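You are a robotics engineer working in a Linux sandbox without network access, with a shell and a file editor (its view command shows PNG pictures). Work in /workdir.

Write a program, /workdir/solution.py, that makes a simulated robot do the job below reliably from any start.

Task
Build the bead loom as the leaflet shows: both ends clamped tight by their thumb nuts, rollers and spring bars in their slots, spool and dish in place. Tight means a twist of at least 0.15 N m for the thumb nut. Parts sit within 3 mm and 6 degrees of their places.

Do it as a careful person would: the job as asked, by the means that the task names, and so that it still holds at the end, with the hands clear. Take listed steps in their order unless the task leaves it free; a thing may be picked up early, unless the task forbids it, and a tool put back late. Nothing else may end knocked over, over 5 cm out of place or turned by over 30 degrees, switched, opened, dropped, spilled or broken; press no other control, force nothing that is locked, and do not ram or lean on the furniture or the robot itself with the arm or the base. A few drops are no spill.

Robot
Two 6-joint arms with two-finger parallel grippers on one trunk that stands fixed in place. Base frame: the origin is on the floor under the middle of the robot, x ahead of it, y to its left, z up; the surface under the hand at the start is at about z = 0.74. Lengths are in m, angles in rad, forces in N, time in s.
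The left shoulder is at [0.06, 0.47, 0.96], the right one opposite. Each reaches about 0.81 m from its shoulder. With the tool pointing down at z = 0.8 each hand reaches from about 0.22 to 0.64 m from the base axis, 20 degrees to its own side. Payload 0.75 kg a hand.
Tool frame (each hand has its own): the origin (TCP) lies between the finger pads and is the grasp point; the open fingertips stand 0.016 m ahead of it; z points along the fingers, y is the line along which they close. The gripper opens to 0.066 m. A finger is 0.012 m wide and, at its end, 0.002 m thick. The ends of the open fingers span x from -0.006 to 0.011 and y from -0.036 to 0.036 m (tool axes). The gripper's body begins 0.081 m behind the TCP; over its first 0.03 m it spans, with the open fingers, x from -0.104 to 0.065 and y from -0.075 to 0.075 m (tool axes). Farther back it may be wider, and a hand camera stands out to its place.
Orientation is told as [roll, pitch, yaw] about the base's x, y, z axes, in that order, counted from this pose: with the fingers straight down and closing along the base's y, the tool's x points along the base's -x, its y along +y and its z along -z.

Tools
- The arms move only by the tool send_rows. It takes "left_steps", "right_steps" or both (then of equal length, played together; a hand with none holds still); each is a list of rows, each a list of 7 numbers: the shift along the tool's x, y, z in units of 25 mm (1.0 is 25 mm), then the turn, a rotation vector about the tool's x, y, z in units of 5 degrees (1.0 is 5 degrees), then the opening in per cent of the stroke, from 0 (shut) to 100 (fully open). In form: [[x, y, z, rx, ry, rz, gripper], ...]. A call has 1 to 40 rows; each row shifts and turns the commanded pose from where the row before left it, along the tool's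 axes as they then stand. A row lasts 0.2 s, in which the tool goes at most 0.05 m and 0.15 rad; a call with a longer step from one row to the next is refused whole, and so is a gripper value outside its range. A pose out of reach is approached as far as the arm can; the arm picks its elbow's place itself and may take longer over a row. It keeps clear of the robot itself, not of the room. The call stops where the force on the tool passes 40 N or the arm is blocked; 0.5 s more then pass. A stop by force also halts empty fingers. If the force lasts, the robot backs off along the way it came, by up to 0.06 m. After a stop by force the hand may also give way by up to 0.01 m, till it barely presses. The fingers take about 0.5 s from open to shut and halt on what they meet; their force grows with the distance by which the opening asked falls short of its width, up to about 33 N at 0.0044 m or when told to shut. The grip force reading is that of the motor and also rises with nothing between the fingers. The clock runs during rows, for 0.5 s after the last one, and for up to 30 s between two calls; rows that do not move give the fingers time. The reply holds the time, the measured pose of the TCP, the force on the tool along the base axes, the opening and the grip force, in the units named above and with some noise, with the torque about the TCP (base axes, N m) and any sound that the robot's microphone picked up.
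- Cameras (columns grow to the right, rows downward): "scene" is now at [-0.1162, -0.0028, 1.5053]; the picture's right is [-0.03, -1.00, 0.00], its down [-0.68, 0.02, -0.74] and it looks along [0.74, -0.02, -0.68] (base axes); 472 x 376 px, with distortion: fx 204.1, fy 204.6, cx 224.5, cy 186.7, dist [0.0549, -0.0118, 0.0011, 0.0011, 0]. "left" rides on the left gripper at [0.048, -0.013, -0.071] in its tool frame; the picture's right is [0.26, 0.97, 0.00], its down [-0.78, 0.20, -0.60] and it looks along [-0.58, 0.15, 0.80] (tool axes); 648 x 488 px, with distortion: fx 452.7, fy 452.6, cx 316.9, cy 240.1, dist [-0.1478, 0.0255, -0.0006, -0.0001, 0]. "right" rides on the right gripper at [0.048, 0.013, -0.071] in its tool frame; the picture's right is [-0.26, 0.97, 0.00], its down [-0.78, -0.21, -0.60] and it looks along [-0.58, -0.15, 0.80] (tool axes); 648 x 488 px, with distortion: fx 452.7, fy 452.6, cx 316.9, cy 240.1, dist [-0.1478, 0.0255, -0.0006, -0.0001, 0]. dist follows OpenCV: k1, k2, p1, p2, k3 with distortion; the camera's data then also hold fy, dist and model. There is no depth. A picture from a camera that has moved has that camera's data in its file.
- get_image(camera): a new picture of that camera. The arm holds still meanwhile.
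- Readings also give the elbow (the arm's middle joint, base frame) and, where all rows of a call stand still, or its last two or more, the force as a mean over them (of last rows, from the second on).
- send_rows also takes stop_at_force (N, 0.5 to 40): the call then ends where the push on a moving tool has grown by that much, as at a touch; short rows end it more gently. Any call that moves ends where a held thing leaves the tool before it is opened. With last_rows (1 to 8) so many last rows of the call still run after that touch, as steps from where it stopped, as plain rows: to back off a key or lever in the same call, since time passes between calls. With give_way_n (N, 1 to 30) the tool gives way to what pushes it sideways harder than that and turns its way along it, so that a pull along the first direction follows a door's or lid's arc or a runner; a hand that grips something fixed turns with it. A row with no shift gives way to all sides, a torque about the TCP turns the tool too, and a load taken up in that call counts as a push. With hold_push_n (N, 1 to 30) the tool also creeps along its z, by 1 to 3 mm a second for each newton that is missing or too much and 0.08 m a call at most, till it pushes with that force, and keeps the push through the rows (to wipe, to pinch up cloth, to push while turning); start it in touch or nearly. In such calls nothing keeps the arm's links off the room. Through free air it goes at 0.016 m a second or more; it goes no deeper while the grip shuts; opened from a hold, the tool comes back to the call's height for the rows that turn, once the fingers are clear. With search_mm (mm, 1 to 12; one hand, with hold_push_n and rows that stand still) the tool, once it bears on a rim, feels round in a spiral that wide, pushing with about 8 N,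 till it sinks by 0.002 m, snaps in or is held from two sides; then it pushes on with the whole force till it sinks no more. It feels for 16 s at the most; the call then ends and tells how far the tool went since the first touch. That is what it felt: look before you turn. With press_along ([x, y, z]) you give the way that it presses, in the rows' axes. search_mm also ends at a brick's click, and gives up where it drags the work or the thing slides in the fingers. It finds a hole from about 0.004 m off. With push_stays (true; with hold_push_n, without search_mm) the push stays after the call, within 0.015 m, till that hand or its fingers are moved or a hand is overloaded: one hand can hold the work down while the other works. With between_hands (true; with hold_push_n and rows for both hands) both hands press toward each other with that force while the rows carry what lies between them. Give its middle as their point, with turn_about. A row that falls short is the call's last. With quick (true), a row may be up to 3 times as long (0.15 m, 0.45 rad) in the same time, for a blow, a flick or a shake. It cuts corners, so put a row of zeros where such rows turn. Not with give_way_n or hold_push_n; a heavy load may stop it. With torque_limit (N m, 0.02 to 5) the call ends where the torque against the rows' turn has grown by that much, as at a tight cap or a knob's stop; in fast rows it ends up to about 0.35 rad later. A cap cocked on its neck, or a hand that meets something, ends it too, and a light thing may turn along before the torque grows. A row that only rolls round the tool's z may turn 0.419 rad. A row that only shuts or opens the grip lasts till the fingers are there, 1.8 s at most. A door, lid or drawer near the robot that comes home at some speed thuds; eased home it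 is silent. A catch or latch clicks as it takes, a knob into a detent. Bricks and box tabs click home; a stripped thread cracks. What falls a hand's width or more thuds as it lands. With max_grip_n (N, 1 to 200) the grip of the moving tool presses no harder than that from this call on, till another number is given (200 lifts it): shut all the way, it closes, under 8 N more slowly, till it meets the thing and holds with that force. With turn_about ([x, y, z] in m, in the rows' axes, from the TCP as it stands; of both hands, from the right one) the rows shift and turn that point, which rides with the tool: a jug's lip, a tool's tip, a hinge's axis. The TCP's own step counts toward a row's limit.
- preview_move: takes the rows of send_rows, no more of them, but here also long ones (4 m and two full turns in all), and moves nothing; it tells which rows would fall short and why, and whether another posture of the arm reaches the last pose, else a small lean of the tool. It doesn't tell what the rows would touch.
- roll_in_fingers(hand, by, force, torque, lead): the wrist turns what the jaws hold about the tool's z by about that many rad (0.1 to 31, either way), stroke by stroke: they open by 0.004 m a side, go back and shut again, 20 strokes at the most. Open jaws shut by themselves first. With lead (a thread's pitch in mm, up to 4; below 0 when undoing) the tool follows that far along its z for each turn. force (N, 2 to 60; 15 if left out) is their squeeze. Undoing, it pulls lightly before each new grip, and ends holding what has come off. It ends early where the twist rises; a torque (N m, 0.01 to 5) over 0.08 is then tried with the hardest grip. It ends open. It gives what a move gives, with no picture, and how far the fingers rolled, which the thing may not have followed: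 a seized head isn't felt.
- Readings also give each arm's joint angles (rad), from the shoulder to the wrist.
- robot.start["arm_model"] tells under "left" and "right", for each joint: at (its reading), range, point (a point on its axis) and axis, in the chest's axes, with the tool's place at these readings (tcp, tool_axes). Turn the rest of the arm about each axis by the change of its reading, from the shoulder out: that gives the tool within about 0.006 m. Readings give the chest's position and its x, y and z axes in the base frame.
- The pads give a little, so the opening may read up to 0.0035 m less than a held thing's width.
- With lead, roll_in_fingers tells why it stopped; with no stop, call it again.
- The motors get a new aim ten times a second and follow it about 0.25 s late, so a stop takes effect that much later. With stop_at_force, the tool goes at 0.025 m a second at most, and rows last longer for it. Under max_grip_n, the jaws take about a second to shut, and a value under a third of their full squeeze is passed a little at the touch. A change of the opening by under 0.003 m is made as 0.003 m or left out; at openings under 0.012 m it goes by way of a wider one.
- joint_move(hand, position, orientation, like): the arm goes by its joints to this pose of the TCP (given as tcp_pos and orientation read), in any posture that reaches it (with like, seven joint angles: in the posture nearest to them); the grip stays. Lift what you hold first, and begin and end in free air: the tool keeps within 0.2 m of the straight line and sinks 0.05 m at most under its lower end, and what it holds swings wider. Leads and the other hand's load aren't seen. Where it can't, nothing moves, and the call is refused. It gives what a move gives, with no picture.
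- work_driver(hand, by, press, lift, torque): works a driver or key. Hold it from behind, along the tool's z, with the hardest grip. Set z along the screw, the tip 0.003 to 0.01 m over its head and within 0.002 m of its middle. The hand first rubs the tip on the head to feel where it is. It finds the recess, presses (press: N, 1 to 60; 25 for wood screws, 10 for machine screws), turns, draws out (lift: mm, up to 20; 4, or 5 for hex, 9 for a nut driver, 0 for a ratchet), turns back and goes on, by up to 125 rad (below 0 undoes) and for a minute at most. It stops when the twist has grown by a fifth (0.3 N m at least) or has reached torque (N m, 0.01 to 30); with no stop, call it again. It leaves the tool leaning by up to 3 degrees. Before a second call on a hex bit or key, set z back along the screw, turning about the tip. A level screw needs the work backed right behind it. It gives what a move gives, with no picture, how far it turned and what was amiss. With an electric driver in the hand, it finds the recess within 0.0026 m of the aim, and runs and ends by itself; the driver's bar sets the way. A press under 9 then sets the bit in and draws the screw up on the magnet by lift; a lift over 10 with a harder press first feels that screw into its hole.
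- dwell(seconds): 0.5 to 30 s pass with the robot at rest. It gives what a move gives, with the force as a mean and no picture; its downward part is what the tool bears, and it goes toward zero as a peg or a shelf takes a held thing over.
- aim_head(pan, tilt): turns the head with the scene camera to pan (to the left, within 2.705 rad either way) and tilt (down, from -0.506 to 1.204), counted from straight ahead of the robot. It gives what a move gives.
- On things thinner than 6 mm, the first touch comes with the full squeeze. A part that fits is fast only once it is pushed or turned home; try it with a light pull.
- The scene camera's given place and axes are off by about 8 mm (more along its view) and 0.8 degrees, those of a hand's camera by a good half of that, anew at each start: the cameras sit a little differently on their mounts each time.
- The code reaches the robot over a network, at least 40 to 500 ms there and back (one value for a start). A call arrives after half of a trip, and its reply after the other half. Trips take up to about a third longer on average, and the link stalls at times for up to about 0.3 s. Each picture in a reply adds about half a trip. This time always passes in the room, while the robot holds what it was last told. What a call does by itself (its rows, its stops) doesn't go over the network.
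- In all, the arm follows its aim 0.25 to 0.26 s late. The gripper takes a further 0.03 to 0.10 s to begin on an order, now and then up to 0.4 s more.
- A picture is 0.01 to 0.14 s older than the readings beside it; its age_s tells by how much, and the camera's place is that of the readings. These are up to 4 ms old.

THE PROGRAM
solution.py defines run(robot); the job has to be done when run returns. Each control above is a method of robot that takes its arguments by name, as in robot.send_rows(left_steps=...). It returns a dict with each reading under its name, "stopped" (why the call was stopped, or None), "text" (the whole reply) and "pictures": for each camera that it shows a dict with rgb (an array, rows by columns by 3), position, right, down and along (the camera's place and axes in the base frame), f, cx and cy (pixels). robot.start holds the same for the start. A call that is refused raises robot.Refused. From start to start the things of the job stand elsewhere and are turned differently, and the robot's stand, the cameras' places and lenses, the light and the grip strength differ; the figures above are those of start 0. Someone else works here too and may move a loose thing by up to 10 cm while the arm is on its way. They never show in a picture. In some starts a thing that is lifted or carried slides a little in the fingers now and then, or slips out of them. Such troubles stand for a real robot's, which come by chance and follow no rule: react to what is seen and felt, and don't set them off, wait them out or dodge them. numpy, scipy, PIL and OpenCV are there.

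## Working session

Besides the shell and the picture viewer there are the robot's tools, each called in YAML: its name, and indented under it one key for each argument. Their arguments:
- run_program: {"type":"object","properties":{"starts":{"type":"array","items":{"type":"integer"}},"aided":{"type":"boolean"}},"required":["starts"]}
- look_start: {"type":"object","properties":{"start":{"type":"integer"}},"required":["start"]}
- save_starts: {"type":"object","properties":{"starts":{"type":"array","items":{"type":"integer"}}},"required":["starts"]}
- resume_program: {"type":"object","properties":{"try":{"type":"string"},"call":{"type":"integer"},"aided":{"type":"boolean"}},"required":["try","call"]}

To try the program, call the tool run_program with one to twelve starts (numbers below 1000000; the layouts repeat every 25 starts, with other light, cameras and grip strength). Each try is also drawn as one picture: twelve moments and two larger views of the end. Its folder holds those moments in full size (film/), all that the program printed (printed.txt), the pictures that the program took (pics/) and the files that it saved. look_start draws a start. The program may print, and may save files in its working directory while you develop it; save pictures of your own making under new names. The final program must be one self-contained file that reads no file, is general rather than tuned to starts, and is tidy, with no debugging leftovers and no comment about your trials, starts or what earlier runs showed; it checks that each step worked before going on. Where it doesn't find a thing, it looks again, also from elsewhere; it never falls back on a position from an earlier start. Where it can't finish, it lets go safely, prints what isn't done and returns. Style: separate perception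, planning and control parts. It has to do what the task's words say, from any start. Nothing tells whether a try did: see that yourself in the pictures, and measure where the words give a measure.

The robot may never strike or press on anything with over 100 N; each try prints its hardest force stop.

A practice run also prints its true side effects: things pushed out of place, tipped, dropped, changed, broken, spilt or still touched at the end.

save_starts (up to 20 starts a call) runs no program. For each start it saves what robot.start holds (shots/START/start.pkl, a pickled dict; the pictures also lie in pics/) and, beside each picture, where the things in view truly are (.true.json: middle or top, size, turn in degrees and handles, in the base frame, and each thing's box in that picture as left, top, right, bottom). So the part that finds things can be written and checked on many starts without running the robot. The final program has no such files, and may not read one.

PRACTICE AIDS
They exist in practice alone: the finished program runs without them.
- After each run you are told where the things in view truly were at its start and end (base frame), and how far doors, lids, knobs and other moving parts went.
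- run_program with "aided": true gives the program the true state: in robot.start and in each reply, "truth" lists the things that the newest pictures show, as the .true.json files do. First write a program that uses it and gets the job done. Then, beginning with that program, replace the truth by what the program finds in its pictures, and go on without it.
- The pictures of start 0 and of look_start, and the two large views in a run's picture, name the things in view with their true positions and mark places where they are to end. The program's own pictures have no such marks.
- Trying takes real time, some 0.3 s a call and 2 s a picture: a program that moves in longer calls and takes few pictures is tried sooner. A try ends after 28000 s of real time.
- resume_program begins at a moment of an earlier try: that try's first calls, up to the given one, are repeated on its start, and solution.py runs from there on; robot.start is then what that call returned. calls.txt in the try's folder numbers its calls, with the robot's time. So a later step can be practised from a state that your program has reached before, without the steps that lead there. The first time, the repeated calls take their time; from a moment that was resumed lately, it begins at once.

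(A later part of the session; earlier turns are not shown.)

```bash
cd /workdir; wc -l src/*.py dev/*.py; cat src/1_geometry.py src/2_models.py
```

```text
   139 src/1_geometry.py
   324 src/2_models.py
   552 src/3_perception.py
   307 src/4_planning.py
   163 src/5_control.py
   357 src/6_task.py
    30 dev/an1.py
    11 dev/an10.py
    28 dev/an11.py
    34 dev/an12.py
    23 dev/an13.py
    14 dev/an14.py
    15 dev/an15.py
    36 dev/an2.py
    26 dev/an3.py
    73 dev/an4.py
    49 dev/an5.py
    31 dev/an6.py
    41 dev/an7.py
    17 dev/an8.py
    28 dev/an9.py
    28 dev/base.py
    38 dev/dry.py
    19 dev/e1.py
    29 dev/e2.py
    31 dev/e3.py
    46 dev/e4.py
    34 dev/e5.py
    16 dev/e6.py
     8 dev/ed.py
    25 dev/fr.py
   160 dev/geo.py
    75 dev/hooks.py
    28 dev/kin.py
     7 dev/layouts.py
    41 dev/lib.py
    12 dev/m1.py
    15 dev/m2.py
    19 dev/m3.py
    15 dev/m4.py
    18 dev/m5.py
    10 dev/m6.py
    10 dev/mk.py
     8 dev/mont.py
    14 dev/multi.py
    16 dev/plot.py
    23 dev/show.py
  3043 total
"""Builds the bead loom with two arms and their hand cameras.

The file has five parts: geometry, models of the things, perception, planning and control.
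Poses are 4 x 4 matrices in metres; the drawings of the parts are in millimetres.
"""
import copy
import functools
import itertools

import cv2
import numpy as np
from scipy.optimize import least_squares
from scipy.spatial import ConvexHull
from scipy.spatial.transform import Rotation

# ---------------------------------------------------------------------------------------------
# Geometry
# ---------------------------------------------------------------------------------------------

MM = 1e-3
DEG = np.pi / 180
X, Y, Z = np.eye(3)
HANDS = ("left", "right")
TABLE = 0.74
TOOL_DOWN = np.diag([-1.0, 1.0, -1.0])


def pose(rotation=None, place=(0, 0, 0)):
    result = np.eye(4)
    if rotation is not None:
        result[:3, :3] = rotation
    result[:3, 3] = place
    return result


def shift(x, y, z):
    return pose(None, (x, y, z))


def turn(vector):
    return cv2.Rodrigues(np.array(vector, float))[0]


def spin(vector):
    return pose(turn(vector))


def turn_vector(rotation):
    return Rotation.from_matrix(rotation[:3, :3]).as_rotvec()


def level(x, y, z, yaw=0.0):
    return pose(turn(yaw * Z), (x, y, z))


def inverse(frame):
    return pose(frame[:3, :3].T, -frame[:3, :3].T @ frame[:3, 3])


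def carry(frame, points):
    return np.asarray(points, float) @ frame[:3, :3].T + frame[:3, 3]


def nudge(frame, step):
    """The frame shifted by step[:3] and turned about its own origin by step[3:], in outer axes."""
    return pose(turn(step[3:]) @ frame[:3, :3], frame[:3, 3] + step[:3])


def offset(start, end):
    """The step that nudges start onto end."""
    return np.r_[end[:3, 3] - start[:3, 3], turn_vector(end[:3, :3] @ start[:3, :3].T)]


def raised(frame, height):
    return shift(0, 0, height) @ frame


def unit(vectors):
    return vectors / (np.linalg.norm(vectors, axis=-1, keepdims=True) + 1e-12)


def wrap(angle):
    return (angle + np.pi) % (2 * np.pi) - np.pi


def yaw_of(frame):
    return np.arctan2(frame[1, 0], frame[0, 0])


def distance(first, second):
    """Horizontal distance between two frames."""
    return np.linalg.norm(first[:2, 3] - second[:2, 3])


class Kinematics:
    """One arm: waist, shoulder, elbow, forearm roll, wrist pitch and wrist roll."""

    UPPER, FORE, WRIST = 0.3059, 0.3, 0.1997

    def __init__(self, hand):
        self.shoulder = np.array([0.06, 0.47 if hand == "left" else -0.47, 0.96])

    def chain(self, joints):
        """The tool's pose, and each joint's axis and place."""
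        rotation, place = np.eye(3), self.shoulder
        axes, places = [], []
        lengths = (0, self.UPPER, self.FORE, 0, self.WRIST, 0)
        for angle, axis, length in zip(joints, (Z, Y, Y, Z, Y, Z), lengths):
            axes.append(rotation @ axis)
            places.append(place)
            rotation = rotation @ turn(angle * axis)
            place = place + length * rotation[:, 2]
        return pose(rotation, place), np.array(axes), np.array(places)

    def forward(self, joints):
        return self.chain(joints)[0]

    def jacobian(self, joints, point=None):
        tool, axes, places = self.chain(joints)
        point = tool[:3, 3] if point is None else point
        return np.vstack([np.cross(axes, point - places).T, axes.T])

    def solve(self, tools):
        """Joint angles for one tool pose or many; the elbow is straight where they are out of reach."""
        along, side = tools[..., :3, 2], tools[..., :3, 1]
        wrist = tools[..., :3, 3] - self.WRIST * along - self.shoulder
        waist = np.arctan2(wrist[..., 1], wrist[..., 0])
        cosine = ((wrist ** 2).sum(-1) - self.UPPER ** 2 - self.FORE ** 2) / (2 * self.UPPER * self.FORE)
        elbow = np.arccos(np.clip(cosine, -1, 1))
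        shoulder = (np.arctan2(np.hypot(wrist[..., 0], wrist[..., 1]), wrist[..., 2])
                    - np.arctan2(self.FORE * np.sin(elbow), self.UPPER + self.FORE * np.cos(elbow)))
        slope = shoulder + elbow
        across = np.stack([-np.sin(waist), np.cos(waist), 0 * waist], -1)
        forearm = np.stack([np.cos(waist) * np.sin(slope), np.sin(waist) * np.sin(slope), np.cos(slope)], -1)
        hinge = unit(np.cross(forearm, along))
        twist = np.arctan2((np.cross(across, hinge) * forearm).sum(-1), (across * hinge).sum(-1))
        pitch = np.arccos(np.clip((forearm * along).sum(-1), -1, 1))
        roll = np.arctan2((np.cross(hinge, side) * along).sum(-1), (hinge * side).sum(-1))
        return np.stack([waist, shoulder, elbow, twist, pitch, roll], -1)


# ---------------------------------------------------------------------------------------------
# Models: drawings of the parts and of the gripper
# ---------------------------------------------------------------------------------------------

OUT, IN, UP, DOWN = (1, 0), (-1, 0), (0, 1), (0, -1)
RACK_SLOTS = (-57, -19, 19, 57)


class Shape:
    """Edges to match in pictures, convex solids that hide and collide, and their paint."""

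    def __init__(self, spacing):
        self.spacing = spacing
        self.edges, self.limbs, self.corners, self.planes, self.paints = [], [], [], [], []

    def steps(self, length, least=1):
        count = max(least, round(abs(length) / self.spacing))
        return (np.arange(count) + 0.5) / count

    def edge(self, start, end, first, second):
        """A straight edge between two faces with these normals."""
        start, end = np.array(start, float), np.array(end, float)
        for share in self.steps(np.linalg.norm(end - start)):
            self.edges.append(np.r_[(start + share * (end - start)) * MM, unit(end - start), first, second])

    def ring(self, radius, height, first, second, centre=(0, 0)):
        """A round edge; the normals of its faces are given as (outward, upward)."""
        for angle in 2 * np.pi * self.steps(2 * np.pi * radius, 12):
            out = np.array([np.cos(angle), np.sin(angle), 0])
            self.edges.append(np.r_[(np.r_[centre, height] + radius * out) * MM, np.cross(Z, out),
                                    first[0] * out + first[1] * Z, second[0] * out + second[1] * Z])

    def solid(self, paint, points):
        hull = ConvexHull(np.array(points, float) * MM)
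        self.corners.append(hull.points[hull.vertices])
        self.planes.append(np.unique(hull.equations.round(6), axis=0))
        self.paints.append(paint)

    def box(self, paint, xs, ys, zs):
        self.solid(paint, list(itertools.product(xs, ys, zs)))

    def cylinder(self, paint, radius, low, high, centre=(0, 0), outline=1.0):
        """An upright cylinder; outline is the density of the samples on its sides."""
        self.solid(paint, [(centre[0] + radius * np.cos(a), centre[1] + radius * np.sin(a), z)
                           for a in np.arange(16) * np.pi / 8 for z in (low, high)])
        for share in self.steps(outline * (high - low)) if outline else ():
            self.limbs.append(np.r_[centre, low + share * (high - low), radius] * MM)

    def slab(self, paint, half_x, half_y, height, corner, lower_edges=True):
        self.box(paint, (-half_x, half_x), (-half_y, half_y), (0, height - 1.2))
        for side in (1, -1):
            for z, normal in [(height, Z), (0, -Z)][:1 + lower_edges]:
                x, y = half_x - corner, half_y - corner
                self.edge((-x, side * half_y, z), (x, side * half_y, z), side * Y, normal)
                self.edge((side * half_x, -y, z), (side * half_x, y, z), side * X, normal)

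    def cheeks(self, paint, posts, foot, inner, outer):
        """Two slotted walls. Each post is (left, right, top, height of the floor to its right)."""
        bevel, profile = 1.9, [(posts[0][0], foot)]
        pieces = []
        for (left, right, top, floor), following in zip(posts, posts[1:] + [None]):
            cap = [(left, top - bevel), (left + bevel, top), (right - bevel, top), (right, top - bevel)]
            profile += cap + [(right, floor)]
            pieces.append(cap + [(left, foot - 1), (right, foot - 1)])
            if following and following[0] > right:
                profile.append((following[0], floor))
                pieces.append(list(itertools.product((right, following[0]), (foot - 1, floor))))
        profile = np.array([p for p, before in zip(profile, [None] + profile) if p != before])
        along = unit(np.diff(profile, axis=0))
        normals = np.c_[-along[:, 1], 0 * along[:, 0], along[:, 0]]
        for side in (1, -1):
            for y, facing in ((side * outer, side * Y), (side * inner, -side * Y)):
                for start, end, normal in zip(profile, profile[1:], normals):
                    self.edge((start[0], y, start[1]), (end[0], y, end[1]), normal, facing)
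            for (x, z), first, second in zip(profile[1:], normals, normals[1:]):
                self.edge((x, side * outer, z), (x, side * inner, z), first, second)
            self.edge((posts[0][0], side * inner, foot), (posts[-1][1], side * inner, foot), -side * Y, -side * Y)
            for piece in pieces:
                self.solid(paint, [(x, side * y, z) for x, z in piece for y in (inner, outer)])

    def add(self, other, frame):
        """Takes in a finished upright drawing at this pose."""
        edges = other.edges.reshape(-1, 4, 3) @ frame[:3, :3].T
        edges[:, 0] += frame[:3, 3]
        self.edges += list(edges.reshape(-1, 12))
        self.limbs += list(np.c_[carry(frame, other.limbs[:, :3]), other.limbs[:, 3]])
        for paint, corners in zip(other.paints, other.corners):
            self.solid(paint, carry(frame, corners) / MM)

    def finish(self, rotation=np.eye(3)):
        """Closes the drawing and turns it as a whole."""
        self.axis = rotation @ Z
        self.edges = (np.reshape(self.edges, (-1, 4, 3)) @ rotation.T).reshape(-1, 12)
        self.limbs = np.reshape(self.limbs, (-1, 4)) @ pose(rotation).T
        self.corners = [corners @ rotation.T for corners in self.corners]
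        most = max(len(planes) for planes in self.planes)
        self.planes = np.array([np.resize(planes, (most, 4)) for planes in self.planes]) @ pose(rotation).T
        self.hull = np.vstack(self.corners)
        self.middle = (self.hull.min(0) + self.hull.max(0)) / 2
        self.radius = np.linalg.norm(self.hull - self.middle, axis=1).max()
        self.sample_skin()
        self.probes = np.vstack([self.hull, self.edges[::2, :3], self.skin[:120]])
        return self

    def sample_skin(self, count=400):
        triangles, paints = [], []
        for corners, paint in zip(self.corners, self.paints):
            faces = corners[ConvexHull(corners).simplices]
            triangles += list(faces)
            paints += [paint] * len(faces)
        triangles, chance = np.array(triangles), np.random.default_rng(0)
        normals = np.cross(triangles[:, 1] - triangles[:, 0], triangles[:, 2] - triangles[:, 0])
        areas = np.linalg.norm(normals, axis=1)
        picks = chance.choice(len(areas), count, p=areas / areas.sum())
        points = (chance.dirichlet([1, 1, 1], count)[:, :, None] * triangles[picks]).sum(1)
        outside = self.gap(points) > -0.1 * MM
        self.skin, self.skin_normals = points[outside], unit(normals[picks][outside])
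        self.skin_paints = np.array(paints)[picks][outside]

    def gap(self, points):
        """A lower bound on the distance of each point from the solids; negative inside."""
        return (np.tensordot(points, self.planes[..., :3], (-1, -1)) + self.planes[..., 3]).max(-1).min(-1)

    def hides(self, points, eye, grown=-0.2 * MM):
        near = np.tensordot(points, self.planes[..., :3], (-1, -1)) + self.planes[..., 3] - grown
        far = self.planes[..., :3] @ eye + self.planes[..., 3] - grown
        crossing = near / (near - far + 1e-15)
        enters = np.where((near > 0) & (far <= 0), crossing, 0).max(-1)
        leaves = np.where((near <= 0) & (far > 0), crossing, 1).min(-1)
        return ((enters < leaves) & ~((near > 0) & (far > 0)).any(-1)).any(-1)

    def contour(self, eye):
        """Points and directions of the edges that can be seen from eye."""
        points, along, first, second = np.split(self.edges, 4, axis=1)
        sight = unit(eye - points)
        facing = np.maximum((sight * first).sum(1), (sight * second).sum(1)) > 0.02
        points, along = [points[facing]], [along[facing]]
        centres, radii = self.limbs[:, :3], self.limbs[:, 3:]
        across = np.cross(self.axis, eye - centres)
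        cosine = radii / (np.linalg.norm(across, axis=1, keepdims=True) + 1e-9)
        across, sine = unit(across), np.sqrt(np.maximum(0, 1 - cosine ** 2))
        for side in (1, -1):
            rim = centres + radii * (cosine * np.cross(across, self.axis) + side * sine * across)
            points.append(rim[cosine[:, 0] < 1])
            along.append(np.tile(self.axis, (len(points[-1]), 1)))
        points, along = np.vstack(points), np.vstack(along)
        free = ~self.hides(points, eye)
        return points[free], along[free]


def draw_board():
    shape = Shape(5.0)
    shape.slab("walnut", 168, 60, 20, 8, lower_edges=False)
    pins = [((64, 0), 42.2, "brass"), ((-64, 0), 42.2, "brass"), ((124, 0), 28.9, "brass"),
            ((-124, 0), 28.9, "brass"), ((0, 36), 46.2, "brass")]
    for centre, top, paint in pins:
        shape.cylinder(paint, 2.75, 20, top - 0.5, centre, outline=2)
        shape.ring(2.1, top, UP, UP, centre)
        shape.ring(2.75, 20, OUT, OUT, centre)
    shape.ring(25.3, 19, IN, IN, (0, -26))
    return shape.finish()


def draw_end():
    shape = Shape(3.0)
    shape.slab("beech", 56, 28.95, 9.5, 3)
    for x in (-38, 22):
        shape.ring(3.2, 8.5, IN, UP, (x, 0))
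    posts = [(-1.75, 6.65, 62.7, 52.65), (13.5, 26, 62.7, 37.6), (26, 37.7, 39.5, 25.5), (46.6, 55.1, 39.5, 9.5)]
    shape.cheeks("beech", posts, 9.5, 21.15, 28.8)
    return shape.finish()


def draw_rack():
    shape = Shape(4.0)
    shape.slab("card", 78, 34, 6, 4, lower_edges=False)
    posts = []
    for x in RACK_SLOTS:
        posts += [(x - 19, x - 4.5, 24, 12), (x + 4.5, x + 19, 24, 22.1 if x < RACK_SLOTS[-1] else 6)]
    shape.cheeks("card", posts, 6, 21.05, 28.85)
    return shape.finish()


def draw_nut():
    shape = Shape(1.5)
    shape.cylinder("brass", 12.7, 5.6, 13.4)
    shape.cylinder("brass", 8, 0, 5.6, outline=0)
    shape.ring(12.35, 14, OUT, UP)
    shape.ring(12.7, 5.6, OUT, DOWN)
    shape.ring(3.28, 14, IN, UP)
    shape.ring(3.28, 0, IN, DOWN)
    return shape.finish()


def draw_spool():
    shape = Shape(1.5)
    shape.cylinder("yarn", 13.4, 3, 31)
    for side in (1, -1):
        shape.cylinder("beech", 14, 17 + 14 * side, 17 + 16.3 * side)
        shape.ring(14, 17 + 16.3 * side, OUT, (0, side))
        shape.ring(14, 17 + 14.2 * side, OUT, OUT)
        shape.ring(13.5, 17 + 12.3 * side, OUT, OUT)
        shape.ring(3.3, 17 + 16.2 * side, IN, (0, side))
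    return shape.finish()


def draw_dish():
    shape = Shape(2.5)
    shape.cylinder("china", 24.9, 0, 21.4)
    shape.ring(25, 21.4, OUT, UP)
    shape.ring(21.8, 22, IN, UP)
    shape.ring(24.9, 0.6, OUT, DOWN)
    return shape.finish()


def draw_rod(paint, body, shoulder, neck, knob, start, end):
    """A roller or a spring bar along x: radii of body, neck and knobs, and where they meet."""
    shape = Shape(1.5)
    shape.cylinder(paint, body, -shoulder, shoulder)
    for side in (1, -1):
        shape.cylinder(paint, neck, side * shoulder, side * start)
        shape.cylinder(paint, knob, side * start, side * end)
        shape.ring(body, side * shoulder, OUT, (0, side))
        shape.ring(knob, side * start, OUT, (0, -side))
        shape.ring(knob, side * end, OUT, (0, side))
    return shape.finish(turn(np.pi / 2 * Y))


def finger_section(side, opening, depth):
    """The four corners of a finger at that depth behind its tip."""
    xs = (8.7 + 0.204 * depth, -1.1 - 0.363 * depth)
    ys = (0.102 * depth - 0.15, 2.15 + 0.426 * depth)
    return [np.array([x, side * (opening / 2 + y), 16 - depth]) for x in xs for y in ys]


@functools.lru_cache(None)
def draw_fingers(opening):
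    """The fingers in the tool's frame."""
    shape = Shape(1.5)
    for side in (1, -1):
        section = functools.partial(finger_section, side, opening)
        shape.solid("black", section(0) + section(54))
        knuckle = [(x, side * (opening / 2 + y), z) for x in (-26, 27) for y in (7, 27) for z in (-50, -80)]
        shape.solid("black", section(54) + knuckle)
        shape.edge(section(0)[0], section(0)[2], -side * Y, -side * Y)
        shape.edge(section(0)[2], section(40)[2], -side * Y, -side * Y)
        shape.edge(section(0)[1], section(25)[1], X, X)
    return shape.finish()


def fingers(width):
    return draw_fingers(round(width / MM))


def draw_housing():
    shape = Shape(1.0)
    shape.box("black", (-32, 32), (-76, 76), (-125, -79))
    shape.box("black", (30, 66), (-26, 26), (-100, -64))
    shape.box("black", (-105, -30), (-26, 26), (-160, -92))
    return shape.finish()


SHAPES = {"board": draw_board(), "end": draw_end(), "rack": draw_rack(), "nut": draw_nut(),
          "spool": draw_spool(), "dish": draw_dish(),
          "roller": draw_rod("teal", 8, 19.6, 4, 8.8, 30, 38.2),
          "bar": draw_rod("steel", 5.4, 19.1, 3, 5.6, 31.3, 33.9)}
HOUSING = draw_housing()
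RODS = ("roller", "bar")
PARTS = {"end": 2, "nut": 2, "roller": 2, "bar": 2, "dish": 1, "spool": 1}
FULL_OPENING = 0.066


def end_place(side):
    """Where an end sits on the board, on side 0 or 1."""
    return spin(side * np.pi * Z) @ shift(102 * MM, 0, 20 * MM)


@functools.lru_cache(None)
def draw_loom(sides):
    """The board with its ends mounted on these sides."""
    shape = Shape(5.0)
    shape.add(SHAPES["board"], np.eye(4))
    for side in sides:
        shape.add(SHAPES["end"], end_place(side))
    return shape.finish()


class Thing:
    """A thing, resting with its origin at a known height; seat is set once it sits in its place."""

    def __init__(self, kind, frame, height):
        self.kind, self.shape, self.frame, self.height = kind, SHAPES[kind], frame, height
        self.seat, self.tight, self.moves = None, False, 0

    @property
    def middle(self):
        return carry(self.frame, self.shape.middle)


class Seat:
    """A part's place on its host, or with no host on the table. A part that is lowered onto it meets
    its rim at the height entry, and comes to rest at the height floor."""

    def __init__(self, kind, host, frame, entry, floor=0.0):
        self.kind, self.host, self.local, self.entry, self.floor = kind, host, frame, entry, floor

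    @property
    def frame(self):
        return self.host.frame @ self.local if self.host else self.local


def seats_on(host):
    """The places that a board or an end offers."""
    if host.kind == "end":
        return [Seat("roller", host, level(42.15 * MM, 0, 29.5 * MM, np.pi / 2), 17 * MM),
                Seat("bar", host, level(10.1 * MM, 0, 55.65 * MM, np.pi / 2), 10 * MM)]
    seats = [Seat("dish", host, shift(0, -26 * MM, 13 * MM), 7 * MM),
             Seat("spool", host, shift(0, 36 * MM, 20 * MM), 26.2 * MM)]
    for side in (0, 1):
        seats += [Seat("end", host, end_place(side), 22.2 * MM),
                  Seat("nut", host, end_place(side) @ shift(-38 * MM, 0, 9.5 * MM), 12.7 * MM, 6 * MM)]
    return seats
```

```bash
cd /workdir; cat src/3_perception.py
```

```text
# ---------------------------------------------------------------------------------------------
# Perception: pictures, model fitting and the calibration of the arms
# ---------------------------------------------------------------------------------------------

# Warmth and greenness of each paint as against the table, and their spreads.
PAINTS = {"table": (0.0, 0.0, 0.11, 0.06), "walnut": (0.88, -0.015, 0.3, 0.05),
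          "beech": (0.85, 0.045, 0.33, 0.055), "card": (0.6, 0.015, 0.2, 0.06),
          "brass": (1.25, 0.32, 0.6, 0.19), "yarn": (0.72, -1.0, 0.45, 0.75),
          "china": (0.31, 0.005, 0.18, 0.05), "teal": (-0.58, 0.36, 0.42, 0.2),
          "steel": (0.25, -0.005, 0.17, 0.07)}
MARGIN = np.array([30, 22])


class View:
    """An undistorted picture of a hand camera."""

    def __init__(self, picture):
        height, width = picture["rgb"].shape[:2]
        self.focal = picture["f"]
        self.size = np.array([width, height]) + 2 * MARGIN
        self.centre = np.array([picture["cx"], picture["cy"]]) + MARGIN
        lens = np.array([[picture["f"], 0, picture["cx"]], [0, picture["fy"], picture["cy"]], [0, 0, 1]])
        ideal = np.array([[self.focal, 0, self.centre[0]], [0, self.focal, self.centre[1]], [0, 0, 1]])
        columns, rows = cv2.initUndistortRectifyMap(lens, np.array(picture["dist"], float), None, ideal,
                                                    tuple(map(int, self.size)), cv2.CV_32FC1)
        rgb = cv2.remap(picture["rgb"], columns, rows, cv2.INTER_CUBIC, borderMode=cv2.BORDER_REPLICATE)
        self.image = cv2.GaussianBlur(rgb.astype(np.float32), (0, 0), 0.6)
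        inside = (columns > 2) & (columns < width - 3) & (rows > 2) & (rows < height - 3)
        self.covered = np.pad(inside[3:-3, 3:-3], 3)
        self.clear = self.covered
        red, green, blue = np.moveaxis(np.log(cv2.GaussianBlur(self.image, (0, 0), 0.9) + 2), 2, 0)
        self.warmth, self.greenness = red - blue, green - (red + blue) / 2
        left, _, right = np.linalg.svd(np.array([picture["right"], picture["down"], picture["along"]]).T)
        self.told = self.camera = pose(left @ right, picture["position"])
        self.hand = self.joints = self.tool = self.gripper = None
        self.tint, self.maps = (0.0, 0.0), {}

    def place(self, calibration, gripper):
        """Works out where the camera truly was, and masks the fingers."""
        self.tool, self.gripper = calibration.tool(self.joints), gripper
        self.camera = self.tool @ calibration.mount
        self.clear = self.covered & ~self.silhouette(gripper, self.tool, 4)

    def silhouette(self, shape, frame, grown):
        mask = np.zeros(self.covered.shape, np.uint8)
        for corners in shape.corners:
            points = carry(inverse(self.camera) @ frame, corners)
            if points[:, 2].min() < 4 * MM:
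                points = np.linspace(points[:, None], points[None], 12).reshape(-1, 3)
                points = points[points[:, 2] > 4 * MM]
            if len(points) > 2:
                pixels = self.focal * points[:, :2] / points[:, 2:] + self.centre
                cv2.fillConvexPoly(mask, cv2.convexHull(pixels.astype(np.int32)), 1)
        return cv2.dilate(mask, np.ones((2 * grown + 1,) * 2, np.uint8)) > 0

    def table_tint(self):
        """The table's colour in this camera: bluer than the grey fingers."""
        light = self.image.mean(2)
        grey = np.median(self.warmth[self.covered & (light < np.percentile(light, 15))])
        table = self.clear & (light > 70) & (np.abs(self.warmth - grey + 0.23) < 0.12)
        if table.mean() < 0.03:
            return grey - 0.21, 0.02
        return np.median(self.warmth[table]), np.median(self.greenness[table])

    def paint(self, name):
        """How well each pixel matches a paint, from 0 to 1."""
        if name not in self.maps:
            warm, green, warm_spread, green_spread = PAINTS[name]
            off = (((self.warmth - self.tint[0] - warm) / warm_spread) ** 2
                   + ((self.greenness - self.tint[1] - green) / green_spread) ** 2)
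            self.maps[name] = (1 / (1 + off ** 3)).astype(np.float32)
        return self.maps[name]

    def pixels(self, points):
        seen = carry(inverse(self.camera), points)
        return self.focal * seen[..., :2] / np.maximum(seen[..., 2:], 1e-4) + self.centre

    def ground(self, pixels, height):
        """Where the lines of sight through these pixels meet a level plane."""
        flat = (np.asarray(pixels, float) - self.centre) / self.focal
        rays = np.concatenate([flat, np.ones(flat.shape[:-1] + (1,))], -1) @ self.camera[:3, :3].T
        return self.camera[:3, 3] + rays * (height - self.camera[2, 3]) / np.minimum(rays[..., 2:], -1e-3)

    def look_up(self, layer, pixels):
        index = np.clip(np.round(pixels), 0, self.size - 1).astype(int)
        return layer[index[..., 1], index[..., 0]]

    def find_edges(self, pixels, normals, reach, paint):
        """For each pixel the offset along its normal of the likeliest edge, and its strength."""
        steps = np.arange(-reach - 3, reach + 3.01, 0.5)

        def profile(layer, sideways):
            grid = (pixels + sideways * normals[:, ::-1] * [1, -1])[:, None] + steps[:, None] * normals[:, None]
            return cv2.remap(layer, grid.astype(np.float32), None, cv2.INTER_LINEAR,
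                             borderMode=cv2.BORDER_REPLICATE)

        colours = sum(profile(self.image, sideways) for sideways in (-1.5, 0, 1.5)) / 3
        change = colours[:, 2:] - colours[:, :-2]
        light = change.mean(2, keepdims=True)
        strength = cv2.GaussianBlur(np.sqrt((light ** 2).sum(2) + 2 * ((change - light) ** 2).sum(2)), (5, 1), 1)
        before, here, after = strength[:, 2:-4], strength[:, 3:-3], strength[:, 4:-2]
        painted = profile(paint, 0)
        sides = painted[:, :-8], painted[:, 8:]
        liking = 0.4 + 0.3 * np.maximum(*sides) + 0.6 * np.abs(sides[0] - sides[1])
        steps = steps[4:-4]
        merit = ((here >= before) & (here > after)) * np.sqrt(here) * liking * np.exp(-(steps / reach) ** 2)
        best = np.arange(len(pixels)), merit.argmax(1)
        curve = np.minimum(before[best] - 2 * here[best] + after[best], -1e-6)
        found = merit[best] > 0
        return found * (steps[best[1]] + 0.25 * (before[best] - after[best]) / curve), found * here[best]


class Guess:
    """An expected pose with its spread: three shifts and three turns along the given axes."""

    def __init__(self, frame, shifts, turns, axes=None):
        self.frame = frame
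        self.spread = np.r_[np.broadcast_to(shifts, 3), np.broadcast_to(turns, 3)]
        self.axes = np.kron(np.eye(2), np.eye(3) if axes is None else axes)
        self.information = self.axes @ np.diag(self.spread ** -2) @ self.axes.T


def resting(frame, sideways, yaw, slack=1.0):
    """A guess for a thing that rests on something level."""
    return Guess(frame, (sideways, sideways, 0.5 * MM * slack), (0.25 * DEG * slack, 0.25 * DEG * slack, yaw))


class Match:
    """A fitted pose: the share of edges that agree, of paint that agrees, and of the thing in sight."""

    def __init__(self, frame, edges=0.0, paint=0.0, sight=0.0, information=None):
        self.frame, self.edges, self.paint, self.sight, self.information = frame, edges, paint, sight, information
        self.merit = edges * min(1.0, 0.2 + 1.3 * paint) * min(1.0, sight / 0.5) ** 0.25


def edge_weight(count):
    """Each edge point is good to 0.3 px, but many of them are worth no more than forty."""
    return 11 * 40 / max(40, count)


class Fitter:
    """Fits one shape in one view. Blockers are (shape, pose) pairs that may stand in front of it."""

    def __init__(self, view, shape, blockers=(), held=False):
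        self.view, self.shape = view, shape
        self.blockers = list(blockers) + [(view.gripper, view.tool)] * held
        self.mask = view.covered if held else view.clear
        paints = set(shape.skin_paints) & set(PAINTS)
        self.paint = np.max([view.paint(name) for name in paints] or [np.ones_like(view.warmth)], 0)
        self.chance = np.random.default_rng(0)

    def in_sight(self, points):
        free = self.view.look_up(self.mask, self.view.pixels(points))
        eye = self.view.camera[:3, 3]
        for shape, frame in self.blockers:
            middle, rays = carry(frame, shape.middle) - eye, unit(points - eye)
            near = free & (np.linalg.norm(np.cross(rays, middle), axis=1) < shape.radius)
            if near.any():
                back = inverse(frame)
                free[near] = ~shape.hides(carry(back, points[near]), carry(back, eye))
        return free

    def outline(self, frame):
        """The edge points in sight, their pixels and normals, and their share of all that face the camera."""
        points, along = self.shape.contour(carry(inverse(frame), self.view.camera[:3, 3]))
        free = self.in_sight(carry(frame, points))
        points, along = points[free], along[free]
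        pixels = self.view.pixels(carry(frame, points))
        normals = unit(self.view.pixels(carry(frame, points + 1e-4 * along)) - pixels)[:, ::-1] * [-1, 1]
        return points, pixels, normals, free.mean()

    def slopes(self, points, normals, pivot):
        """How the points' pixels move along the normals as the thing shifts and turns about a pivot."""
        seen = carry(inverse(self.view.camera), points)
        slope = np.c_[normals, -(normals * seen[:, :2]).sum(1) / seen[:, 2]] * self.view.focal / seen[:, 2:]
        slope = slope @ self.view.camera[:3, :3].T
        return np.c_[slope, np.cross(points - pivot, slope)]

    def doubt(self, frame, point):
        """How far off a fit in this view may leave the thing near a point."""
        points, _, normals, _ = self.outline(frame)
        slopes = self.slopes(carry(frame, points), normals, point)
        information = slopes.T @ slopes * edge_weight(len(points)) / 16
        variances = np.diag(np.linalg.inv(information + resting(frame, 5 * MM, 3 * DEG, 2).information))
        return np.sqrt(variances @ [1, 1, 0.3, 0, 0, 0.04 ** 2])

    def refine(self, frame, guess, reaches):
        """Robust Gauss-Newton on the edges, searched within a shrinking reach in pixels."""
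        for reach in reaches:
            points, pixels, normals, sight = self.outline(frame)
            if len(points) < 15:
                return Match(frame)
            offsets, strength = self.view.find_edges(pixels, normals, reach, self.paint)
            targets, trust = pixels + offsets[:, None] * normals, np.clip((strength - 2) / 5, 0, 1)
            for _ in range(4):
                errors = ((targets - self.view.pixels(carry(frame, points))) * normals).sum(1)
                weights = trust / (1 + (errors / (0.3 * reach)) ** 2) ** 2 * edge_weight(len(points))
                slopes = self.slopes(carry(frame, points), normals, frame[:3, 3])
                information = slopes.T @ (slopes * weights[:, None])
                pull = slopes.T @ (weights * errors) + guess.information @ offset(frame, guess.frame)
                frame = nudge(frame, np.linalg.solve(information + guess.information, pull))
        return Match(frame, np.mean(trust * (np.abs(errors) < 1.2)), self.painted(frame), sight, information)

    def painted(self, frame):
        """The share of the visible skin that has its own paint."""
        skin, paints = carry(frame, self.shape.skin), self.shape.skin_paints
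        free = self.in_sight(skin) & ~self.shape.hides(self.shape.skin, carry(inverse(frame), self.view.camera[:3, 3]))
        shares = [self.view.look_up(self.view.paint(name), self.view.pixels(skin[free & (paints == name)]))
                  for name in set(paints) & set(PAINTS)]
        return float(np.concatenate(shares).mean()) if shares and free.any() else 1.0

    def rough(self, guess, count):
        """The few distinct poses that cover most of the paint, from samples that close in on them."""
        view, skin = self.view, self.shape.skin[:200]
        evidence = cv2.GaussianBlur((1.3 * self.paint - 0.7 * view.paint("table") - 0.3) * view.clear, (0, 0), 1.5)
        eye = view.camera[:3, 3]

        def cover(moves):
            turns = (Rotation.from_rotvec(moves[:, 3:]).as_matrix() @ guess.frame[:3, :3]).swapaxes(1, 2)
            points = skin @ turns + (guess.frame[:3, 3] + moves[:, :3])[:, None]
            rays = points - eye
            areas = np.abs((self.shape.skin_normals[:200] @ turns * rays).sum(2)) / (rays ** 2).sum(2) ** 1.5
            return points, areas

        whole = cover(np.zeros((1, 6)))[1].sum()
        steps = self.chance.normal(size=(800, 6))
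        scales = np.minimum(1, np.r_[[self.shape.radius] * 3, [1] * 3] / guess.spread)
        for scale in (0.5, 0.35, 0.25, 0.15, 0.1, 0.06, 0):
            moves = (steps * guess.spread) @ guess.axes.T
            points, areas = cover(moves)
            merit = (view.look_up(evidence, view.pixels(points)) * areas).sum(1) / whole - 0.01 * (steps ** 2).sum(1)
            best = []
            while len(best) < count and merit.max() > -np.inf:
                best.append(merit.argmax())
                apart = np.linalg.norm(points[:, :20] - points[best[-1], :20], axis=2).mean(1)
                merit[apart < 0.2 * self.shape.radius] = -np.inf
            kept = np.repeat(steps[best], 80, 0)
            noise = self.chance.normal(size=kept.shape) * self.chance.uniform(0.2, 1.2, (len(kept), 1))
            steps = np.vstack([steps[best], kept + scale * scales * noise])
        return [nudge(guess.frame, moves[index]) for index in best]

    def match(self, guess, tries=4, enough=0.7):
        """The best fit near a guess."""
        span = guess.spread[:3].max() + guess.spread[3:].max() * self.shape.radius * 0.3
        size = self.view.focal / np.linalg.norm(guess.frame[:3, 3] - self.view.camera[:3, 3])
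        widest = size * min(1.5 * span, 0.2 * self.shape.radius)
        reaches = [reach for reach in (24, 18, 13, 9) if reach < widest] + [6, 4, 3, 2, 2]
        best = self.refine(guess.frame, guess, reaches)
        if best.merit < enough and tries:
            for frame in self.rough(guess, tries):
                best = max(best, self.refine(frame, guess, reaches), key=lambda match: match.merit)
        for _ in range(2 * tries):
            if not 0.1 < best.merit < enough:
                break
            most = np.r_[[0.04 * self.shape.radius + MM] * 3, [3 * DEG] * 3]
            jolt = guess.axes @ (np.minimum(guess.spread, most) * self.chance.normal(size=6))
            again = self.refine(nudge(best.frame, jolt), guess, reaches[-7:])
            best = max(best, again, key=lambda match: match.merit)
        return best


def find_mount(view, told):
    """The camera's place on the gripper, from the outline of the open fingers; None if unclear."""
    view.camera = told
    fitter, guess = Fitter(view, fingers(FULL_OPENING)), Guess(np.eye(4), 6 * MM, 0.4 * DEG)
    for _ in range(30):
        match = fitter.refine(shift(*fitter.chance.normal(0, 4 * MM, 3)), guess, (30, 20, 12, 8, 5, 3, 2))
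        if match.edges > 0.9:
            return inverse(match.frame) @ told
    return None


class Calibration:
    """Where one arm's tool and camera truly are, given what its motors read."""

    # Joint offsets, shift and tilt of the shoulder, shift and turn of the camera.
    SPREAD = np.r_[[1.1 * DEG] * 3, [3 * DEG] * 3, [4 * MM] * 3, [0.15 * DEG] * 2, [0.3 * MM] * 3, [0.2 * DEG] * 3]

    def __init__(self, hand, mount):
        self.kinematics = Kinematics(hand)
        self.first_mount = mount
        self.assume(np.zeros(len(self.SPREAD)))

    def assume(self, scaled):
        self.scaled, values = scaled, scaled * self.SPREAD
        self.offsets, shoulder = values[:6], shift(*self.kinematics.shoulder)
        self.base = nudge(shoulder, np.r_[values[6:11], 0]) @ inverse(shoulder)
        self.mount = nudge(self.first_mount, values[11:])

    def remount(self, mount):
        self.first_mount = mount
        self.assume(self.scaled)

    def tool(self, joints):
        return self.base @ self.kinematics.forward(joints + self.offsets)

    def joints(self, tools):
        return self.kinematics.solve(inverse(self.base) @ tools) - self.offsets


class Sighting:
    """A free fit of a thing that lay level at a known height; equal keys mean it lay unmoved."""

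    def __init__(self, view, match, key, height):
        self.hand, self.joints, self.key, self.height = view.hand, view.joints, key, height
        self.frame, self.seen = match.frame, inverse(view.camera) @ match.frame
        lever = np.eye(6)
        lever[:3, 3:] = np.cross(np.eye(3), match.frame[:3, 3] - view.camera[:3, 3]).T
        wobble = lever @ np.diag(np.square([0.2 * MM] * 3 + [0.07 * DEG] * 3)) @ lever.T
        self.weight = np.linalg.cholesky(np.linalg.inv(np.linalg.inv(match.information) + wobble)).T


def calibrate(calibrations, sightings):
    """Adjusts the calibrations till the sightings agree; returns the sightings' misfits."""
    keys = {sighting.key: sighting.frame for sighting in sightings}
    count = len(Calibration.SPREAD)

    def misfits(values):
        for index, hand in enumerate(HANDS):
            calibrations[hand].assume(values[count * index:][:count].copy())
        places = dict(zip(keys, values[2 * count:].reshape(-1, 3) * [MM, MM, DEG]))
        errors = [values[:2 * count]]
        for sighting in sightings:
            arm, (x, y, yaw) = calibrations[sighting.hand], places[sighting.key]
            error = sighting.weight @ offset(level(x, y, sighting.height, yaw),
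                                             arm.tool(sighting.joints) @ arm.mount @ sighting.seen)
            errors.append(error / (1 + error @ error / 40) ** 0.35)
        return np.concatenate(errors)

    start = [calibrations[hand].scaled for hand in HANDS]
    start += [np.r_[frame[:2, 3] / MM, yaw_of(frame) / DEG] for frame in keys.values()]
    solution = least_squares(misfits, np.concatenate(start), method="lm")
    return np.linalg.norm(misfits(solution.x)[2 * count:].reshape(-1, 6), axis=1)


def blobs(view, mask, height, least_area):
    """The middles, on a level plane, of the patches of a mask that cover at least that area."""
    mask = cv2.morphologyEx(mask.astype(np.uint8), cv2.MORPH_OPEN, np.ones((3, 3), np.uint8))
    _, labels, stats, _ = cv2.connectedComponentsWithStats(mask)
    found = []
    for label in np.flatnonzero(stats[1:, cv2.CC_STAT_AREA] > 40) + 1:
        places = view.ground(np.argwhere(labels == label)[:, ::-1], height)
        ranges = np.linalg.norm(places - view.camera[:3, 3], axis=1)
        near = (ranges < 0.6) & (np.abs(places[:, 1]) < 0.62) & (places[:, 0] > 0.12)
        places, areas = places[near], (ranges[near] / view.focal) ** 2
        if areas.sum() > least_area:
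            found.append((areas.sum(), np.average(places, 0, areas)))
    return [middle for _, middle in sorted(found, key=lambda blob: -blob[0])]


class Clutter:
    """A map of the table: where it was seen bare, and where something unknown stands on it."""

    CELL, ORIGIN, CELLS = 0.01, np.array([0.1, -0.7]), (100, 140)

    def __init__(self):
        grid = np.indices(self.CELLS).transpose(1, 2, 0) * self.CELL + self.ORIGIN
        self.points = np.dstack([grid, np.full(self.CELLS, TABLE)])
        self.bare, self.covered = np.zeros(self.CELLS, bool), np.zeros(self.CELLS, bool)
        self.distances = 0.66 - grid[..., 0]

    def learn(self, views, things):
        for view in views:
            unexplained = view.clear.copy()
            for thing in things:
                unexplained &= ~view.silhouette(thing.shape, thing.frame, 8)
            pixels = view.pixels(self.points)
            seen = view.look_up(unexplained, pixels)
            table = view.look_up(cv2.blur(view.paint("table"), (5, 5)), pixels)
            self.bare |= seen & (table > 0.5)
            self.covered |= seen & (table < 0.1)
        unknown = cv2.morphologyEx((self.covered & ~self.bare).astype(np.uint8), cv2.MORPH_OPEN, np.ones((3, 3), np.uint8))
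        unknown[self.points[..., 0] < 0.3] = 0
        outside, inside = (cv2.distanceTransform(mask, cv2.DIST_L2, 5) for mask in (1 - unknown, unknown))
        self.distances = np.minimum(outside - inside - 0.5, 30) * self.CELL

    def gap(self, points):
        """The distance from unknown things, which are taken to lean away like the leaflet."""
        index = np.clip(np.round((points[..., :2] - self.ORIGIN) / self.CELL), 0, np.subtract(self.CELLS, 1))
        return self.distances[index[..., 0].astype(int), index[..., 1].astype(int)] + 0.3 * (points[..., 2] - TABLE)


# The paint that shows each kind up, how high it lies, and the least area worth a fit.
SIGNS = {"board": ("walnut", 0.02, 8e-3), "rack": ("teal", 0.016, 1.5e-4), "end": ("beech", 0.02, 1.5e-3),
         "nut": ("brass", 0.01, 1.5e-4), "spool": ("yarn", 0.017, 1e-4), "dish": ("china", 0.014, 5e-4),
         "roller": ("teal", 0.009, 2e-4), "bar": ("steel", 0.006, 1e-4)}
# The least merit of a fit that counts.
GOOD = {"board": 0.6, "rack": 0.42, "end": 0.5, "nut": 0.5, "spool": 0.5, "dish": 0.5, "roller": 0.45, "bar": 0.45}
# The ways in which each kind can lie on the table.
RESTS = {"roller": [shift(0, 0, 9 * MM)], "bar": [shift(0, 0, 5.8 * MM)]}


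class World:
    """What is known of the things, and how pictures update it."""

    def __init__(self):
        self.things, self.lost, self.seats, self.clutter = [], [], [], Clutter()

    def all(self, kind):
        return [thing for thing in self.things if thing.kind == kind]

    @property
    def board(self):
        return self.all("board")[0]

    def loose(self, kind):
        return [thing for thing in self.all(kind) if not thing.seat]

    def seated(self, kind):
        return [thing for thing in self.all(kind) if thing.seat]

    def open_seats(self, kind):
        hosts, taken = self.all("board") + self.seated("end"), [thing.seat for thing in self.things]
        return [seat for seat in self.seats if seat.kind == kind and seat.host in hosts and seat not in taken]

    def lose(self, thing):
        thing.seat, thing.moves = None, thing.moves + 1
        self.lost.append([thing] + self.riders(thing))
        self.things = [other for other in self.things if other not in self.lost[-1]]

    def add(self, kind, frame, height=TABLE):
        for group in self.lost:
            if group[0].kind == kind:
                self.lost.remove(group)
                self.things += group
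                self.move(group[0], frame)
                group[0].height = height
                return group[0]
        thing = Thing(kind, frame, height)
        self.things.append(thing)
        if kind in ("board", "end"):
            self.seats += seats_on(thing)
        return thing

    def riders(self, host):
        """The things that sit on this one, directly or not."""
        direct = [thing for thing in self.things if thing.seat and thing.seat.host is host]
        return direct + [rider for thing in direct for rider in self.riders(thing)]

    def move(self, thing, frame):
        """Moves a thing, and with it all that it is assembled with."""
        change = frame @ inverse(thing.frame)
        while thing.seat:
            thing = thing.seat.host
        for moved in [thing] + self.riders(thing):
            moved.frame = change @ moved.frame

    def missing(self, kind):
        return PARTS.get(kind, 1) - len(self.all(kind))

    def fitter(self, view, kind, thing=None, held=False):
        others = [(other.shape, other.frame) for other in self.things if other is not thing]
        return Fitter(view, SHAPES[kind], others, held)

    def track(self, view, thing, sideways=2 * MM, yaw=2 * DEG, slack=1.5):
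        """Refits a resting thing near its last pose; True if it is seen there."""
        guess = resting(raised(levelled(thing), thing.height - thing.frame[2, 3]), sideways, yaw, slack)
        match = self.fitter(view, thing.kind, thing).match(guess, enough=GOOD[thing.kind] + 0.15)
        if match.merit < GOOD[thing.kind]:
            return False
        self.move(thing, match.frame)
        return True

    def track_held(self, view, thing, slack=1.0):
        """Refits a thing between the fingers; True if it is seen there."""
        guess = Guess(thing.frame, slack * np.array([1.5, 0.5, 1.5]) * MM, slack * np.array([1, 2.5, 1]) * DEG,
                      view.tool[:3, :3])
        match = self.fitter(view, thing.kind, thing, held=True).match(guess, enough=GOOD[thing.kind])
        if match.merit < GOOD[thing.kind] - 0.1:
            return False
        thing.frame = match.frame
        return True

    def fit_seat(self, view, seat, thing=None):
        """The pose of a part that is seen within 3 mm and 6 degrees of its seat, or else None."""
        rest = raised(seat.frame, 0 if thing and thing.tight else seat.floor / 2)
        guess = Guess(rest, (MM, MM, 4 * MM), (2 * DEG, 2 * DEG, 2 * DEG))
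        match = self.fitter(view, seat.kind, thing).match(guess, tries=2, enough=GOOD[seat.kind] + 0.1)
        error = offset(rest, match.frame)
        near = np.linalg.norm(error[:3]) < 3 * MM + rest[2, 3] - seat.frame[2, 3] and np.linalg.norm(error[3:]) < 6 * DEG
        return match.frame if near and match.merit > GOOD[seat.kind] else None

    def follow_nut(self, view, nut):
        """Shifts the loom to where one of its nuts is seen; gives the length of the shift."""
        guess = Guess(raised(nut.frame, nut.seat.floor / 2), (3 * MM, 3 * MM, 2 * MM), 0.5 * DEG)
        match = self.fitter(view, "nut", nut, held=True).match(guess, enough=GOOD["nut"])
        step = offset(nut.frame, match.frame)[:2] * (match.merit > GOOD["nut"] - 0.1)
        self.move(nut, shift(*step, 0) @ nut.frame)
        return np.linalg.norm(step)

    def discover(self, view, kind, slack=1.5):
        """Looks all over a view for things of a kind that lie on the table and aren't known yet."""
        paint, height, area = SIGNS[kind]
        mask = (view.paint(paint) > 0.5) & view.clear
        for thing in self.things:
            mask &= ~view.silhouette(thing.shape, thing.frame, 5)
        shape, fitter, matches = SHAPES[kind], self.fitter(view, kind), []
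        yaw = 0.01 if kind in ("nut", "spool", "dish") else np.pi
        middles = [middle for middle in blobs(view, mask, TABLE + height, area) if on_table(view, shape, middle)]
        for middle, rest in itertools.product(middles[:5], RESTS.get(kind, [np.eye(4)])):
            frame = level(*(middle - carry(rest, shape.middle))[:2], TABLE) @ rest
            guess = resting(frame, min(0.4 * shape.radius, 0.04), yaw, slack)
            matches.append((fitter.match(guess, tries=3 if yaw < 1 else 6, enough=0.8), frame[2, 3]))
            if kind in ("board", "end"):
                about = resting(matches[-1][0].frame @ spin(np.pi * Z), 5 * MM, 3 * DEG, slack)
                matches.append((fitter.match(about, tries=0), frame[2, 3]))
        for match, height in sorted(matches, key=lambda entry: -entry[0].merit):
            apart = all(distance(match.frame, other.frame) > shape.radius for other in self.all(kind))
            if self.missing(kind) and apart and match.merit > GOOD[kind] and match.sight > 0.6:
                self.add(kind, match.frame, height)

    def read_rack(self, view):
        """Finds the rods that lie in the rack's slots."""
        for rack, x in itertools.product(self.all("rack"), RACK_SLOTS):
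            for kind, height in (("roller", 16 * MM), ("bar", 15 * MM)):
                frame = rack.frame @ level(x * MM, 0, height, np.pi / 2)
                taken = any(distance(frame, rod.frame) < 0.015 for rod in self.things if rod.kind in RODS)
                if self.missing(kind) and not taken:
                    match = self.fitter(view, kind).match(resting(frame, 1.5 * MM, 1.5 * DEG), tries=2, enough=0.6)
                    if match.merit > GOOD[kind] and match.paint > 0.3 and match.sight > 0.6:
                        self.add(kind, match.frame, TABLE + height)

    def read_seats(self, view, kind):
        """Finds missing parts that sit in their seats after all."""
        for seat in self.open_seats(kind):
            if self.missing(kind) and self.track(view, seat.host) and self.fit_seat(view, seat) is not None:
                self.put(self.add(kind, seat.frame), seat)

    def put(self, thing, seat):
        thing.frame, thing.height, thing.tight = seat.frame, seat.frame[2, 3], False
        thing.seat = seat if seat.host else None


def levelled(thing):
    """The pose of a resting thing without the slight tilt that a fit leaves."""
    rotation = thing.frame[:3, :3]
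    if thing.kind in RODS:
        return level(*thing.frame[:3, 3], yaw_of(thing.frame))
    upmost = np.abs(rotation[2]).argmax()
    error = np.cross(rotation[:, upmost] * np.sign(rotation[2, upmost]), Z)
    return pose(turn(error) @ rotation, thing.frame[:3, 3]) if np.linalg.norm(error) < 4 * DEG else thing.frame


def on_table(view, shape, middle):
    """Whether bare table shows around a thing, as it doesn't around a drawing in the leaflet."""
    angles = np.arange(36) * 10 * DEG
    ring = middle * [1, 1, 0] + TABLE * Z
    pixels = view.pixels(ring + 1.2 * shape.radius * np.c_[np.cos(angles), np.sin(angles), 0 * angles])
    clear = view.look_up(view.clear, pixels)
    return clear.sum() > 5 and view.look_up(view.paint("table"), pixels[clear]).mean() > 0.2
```

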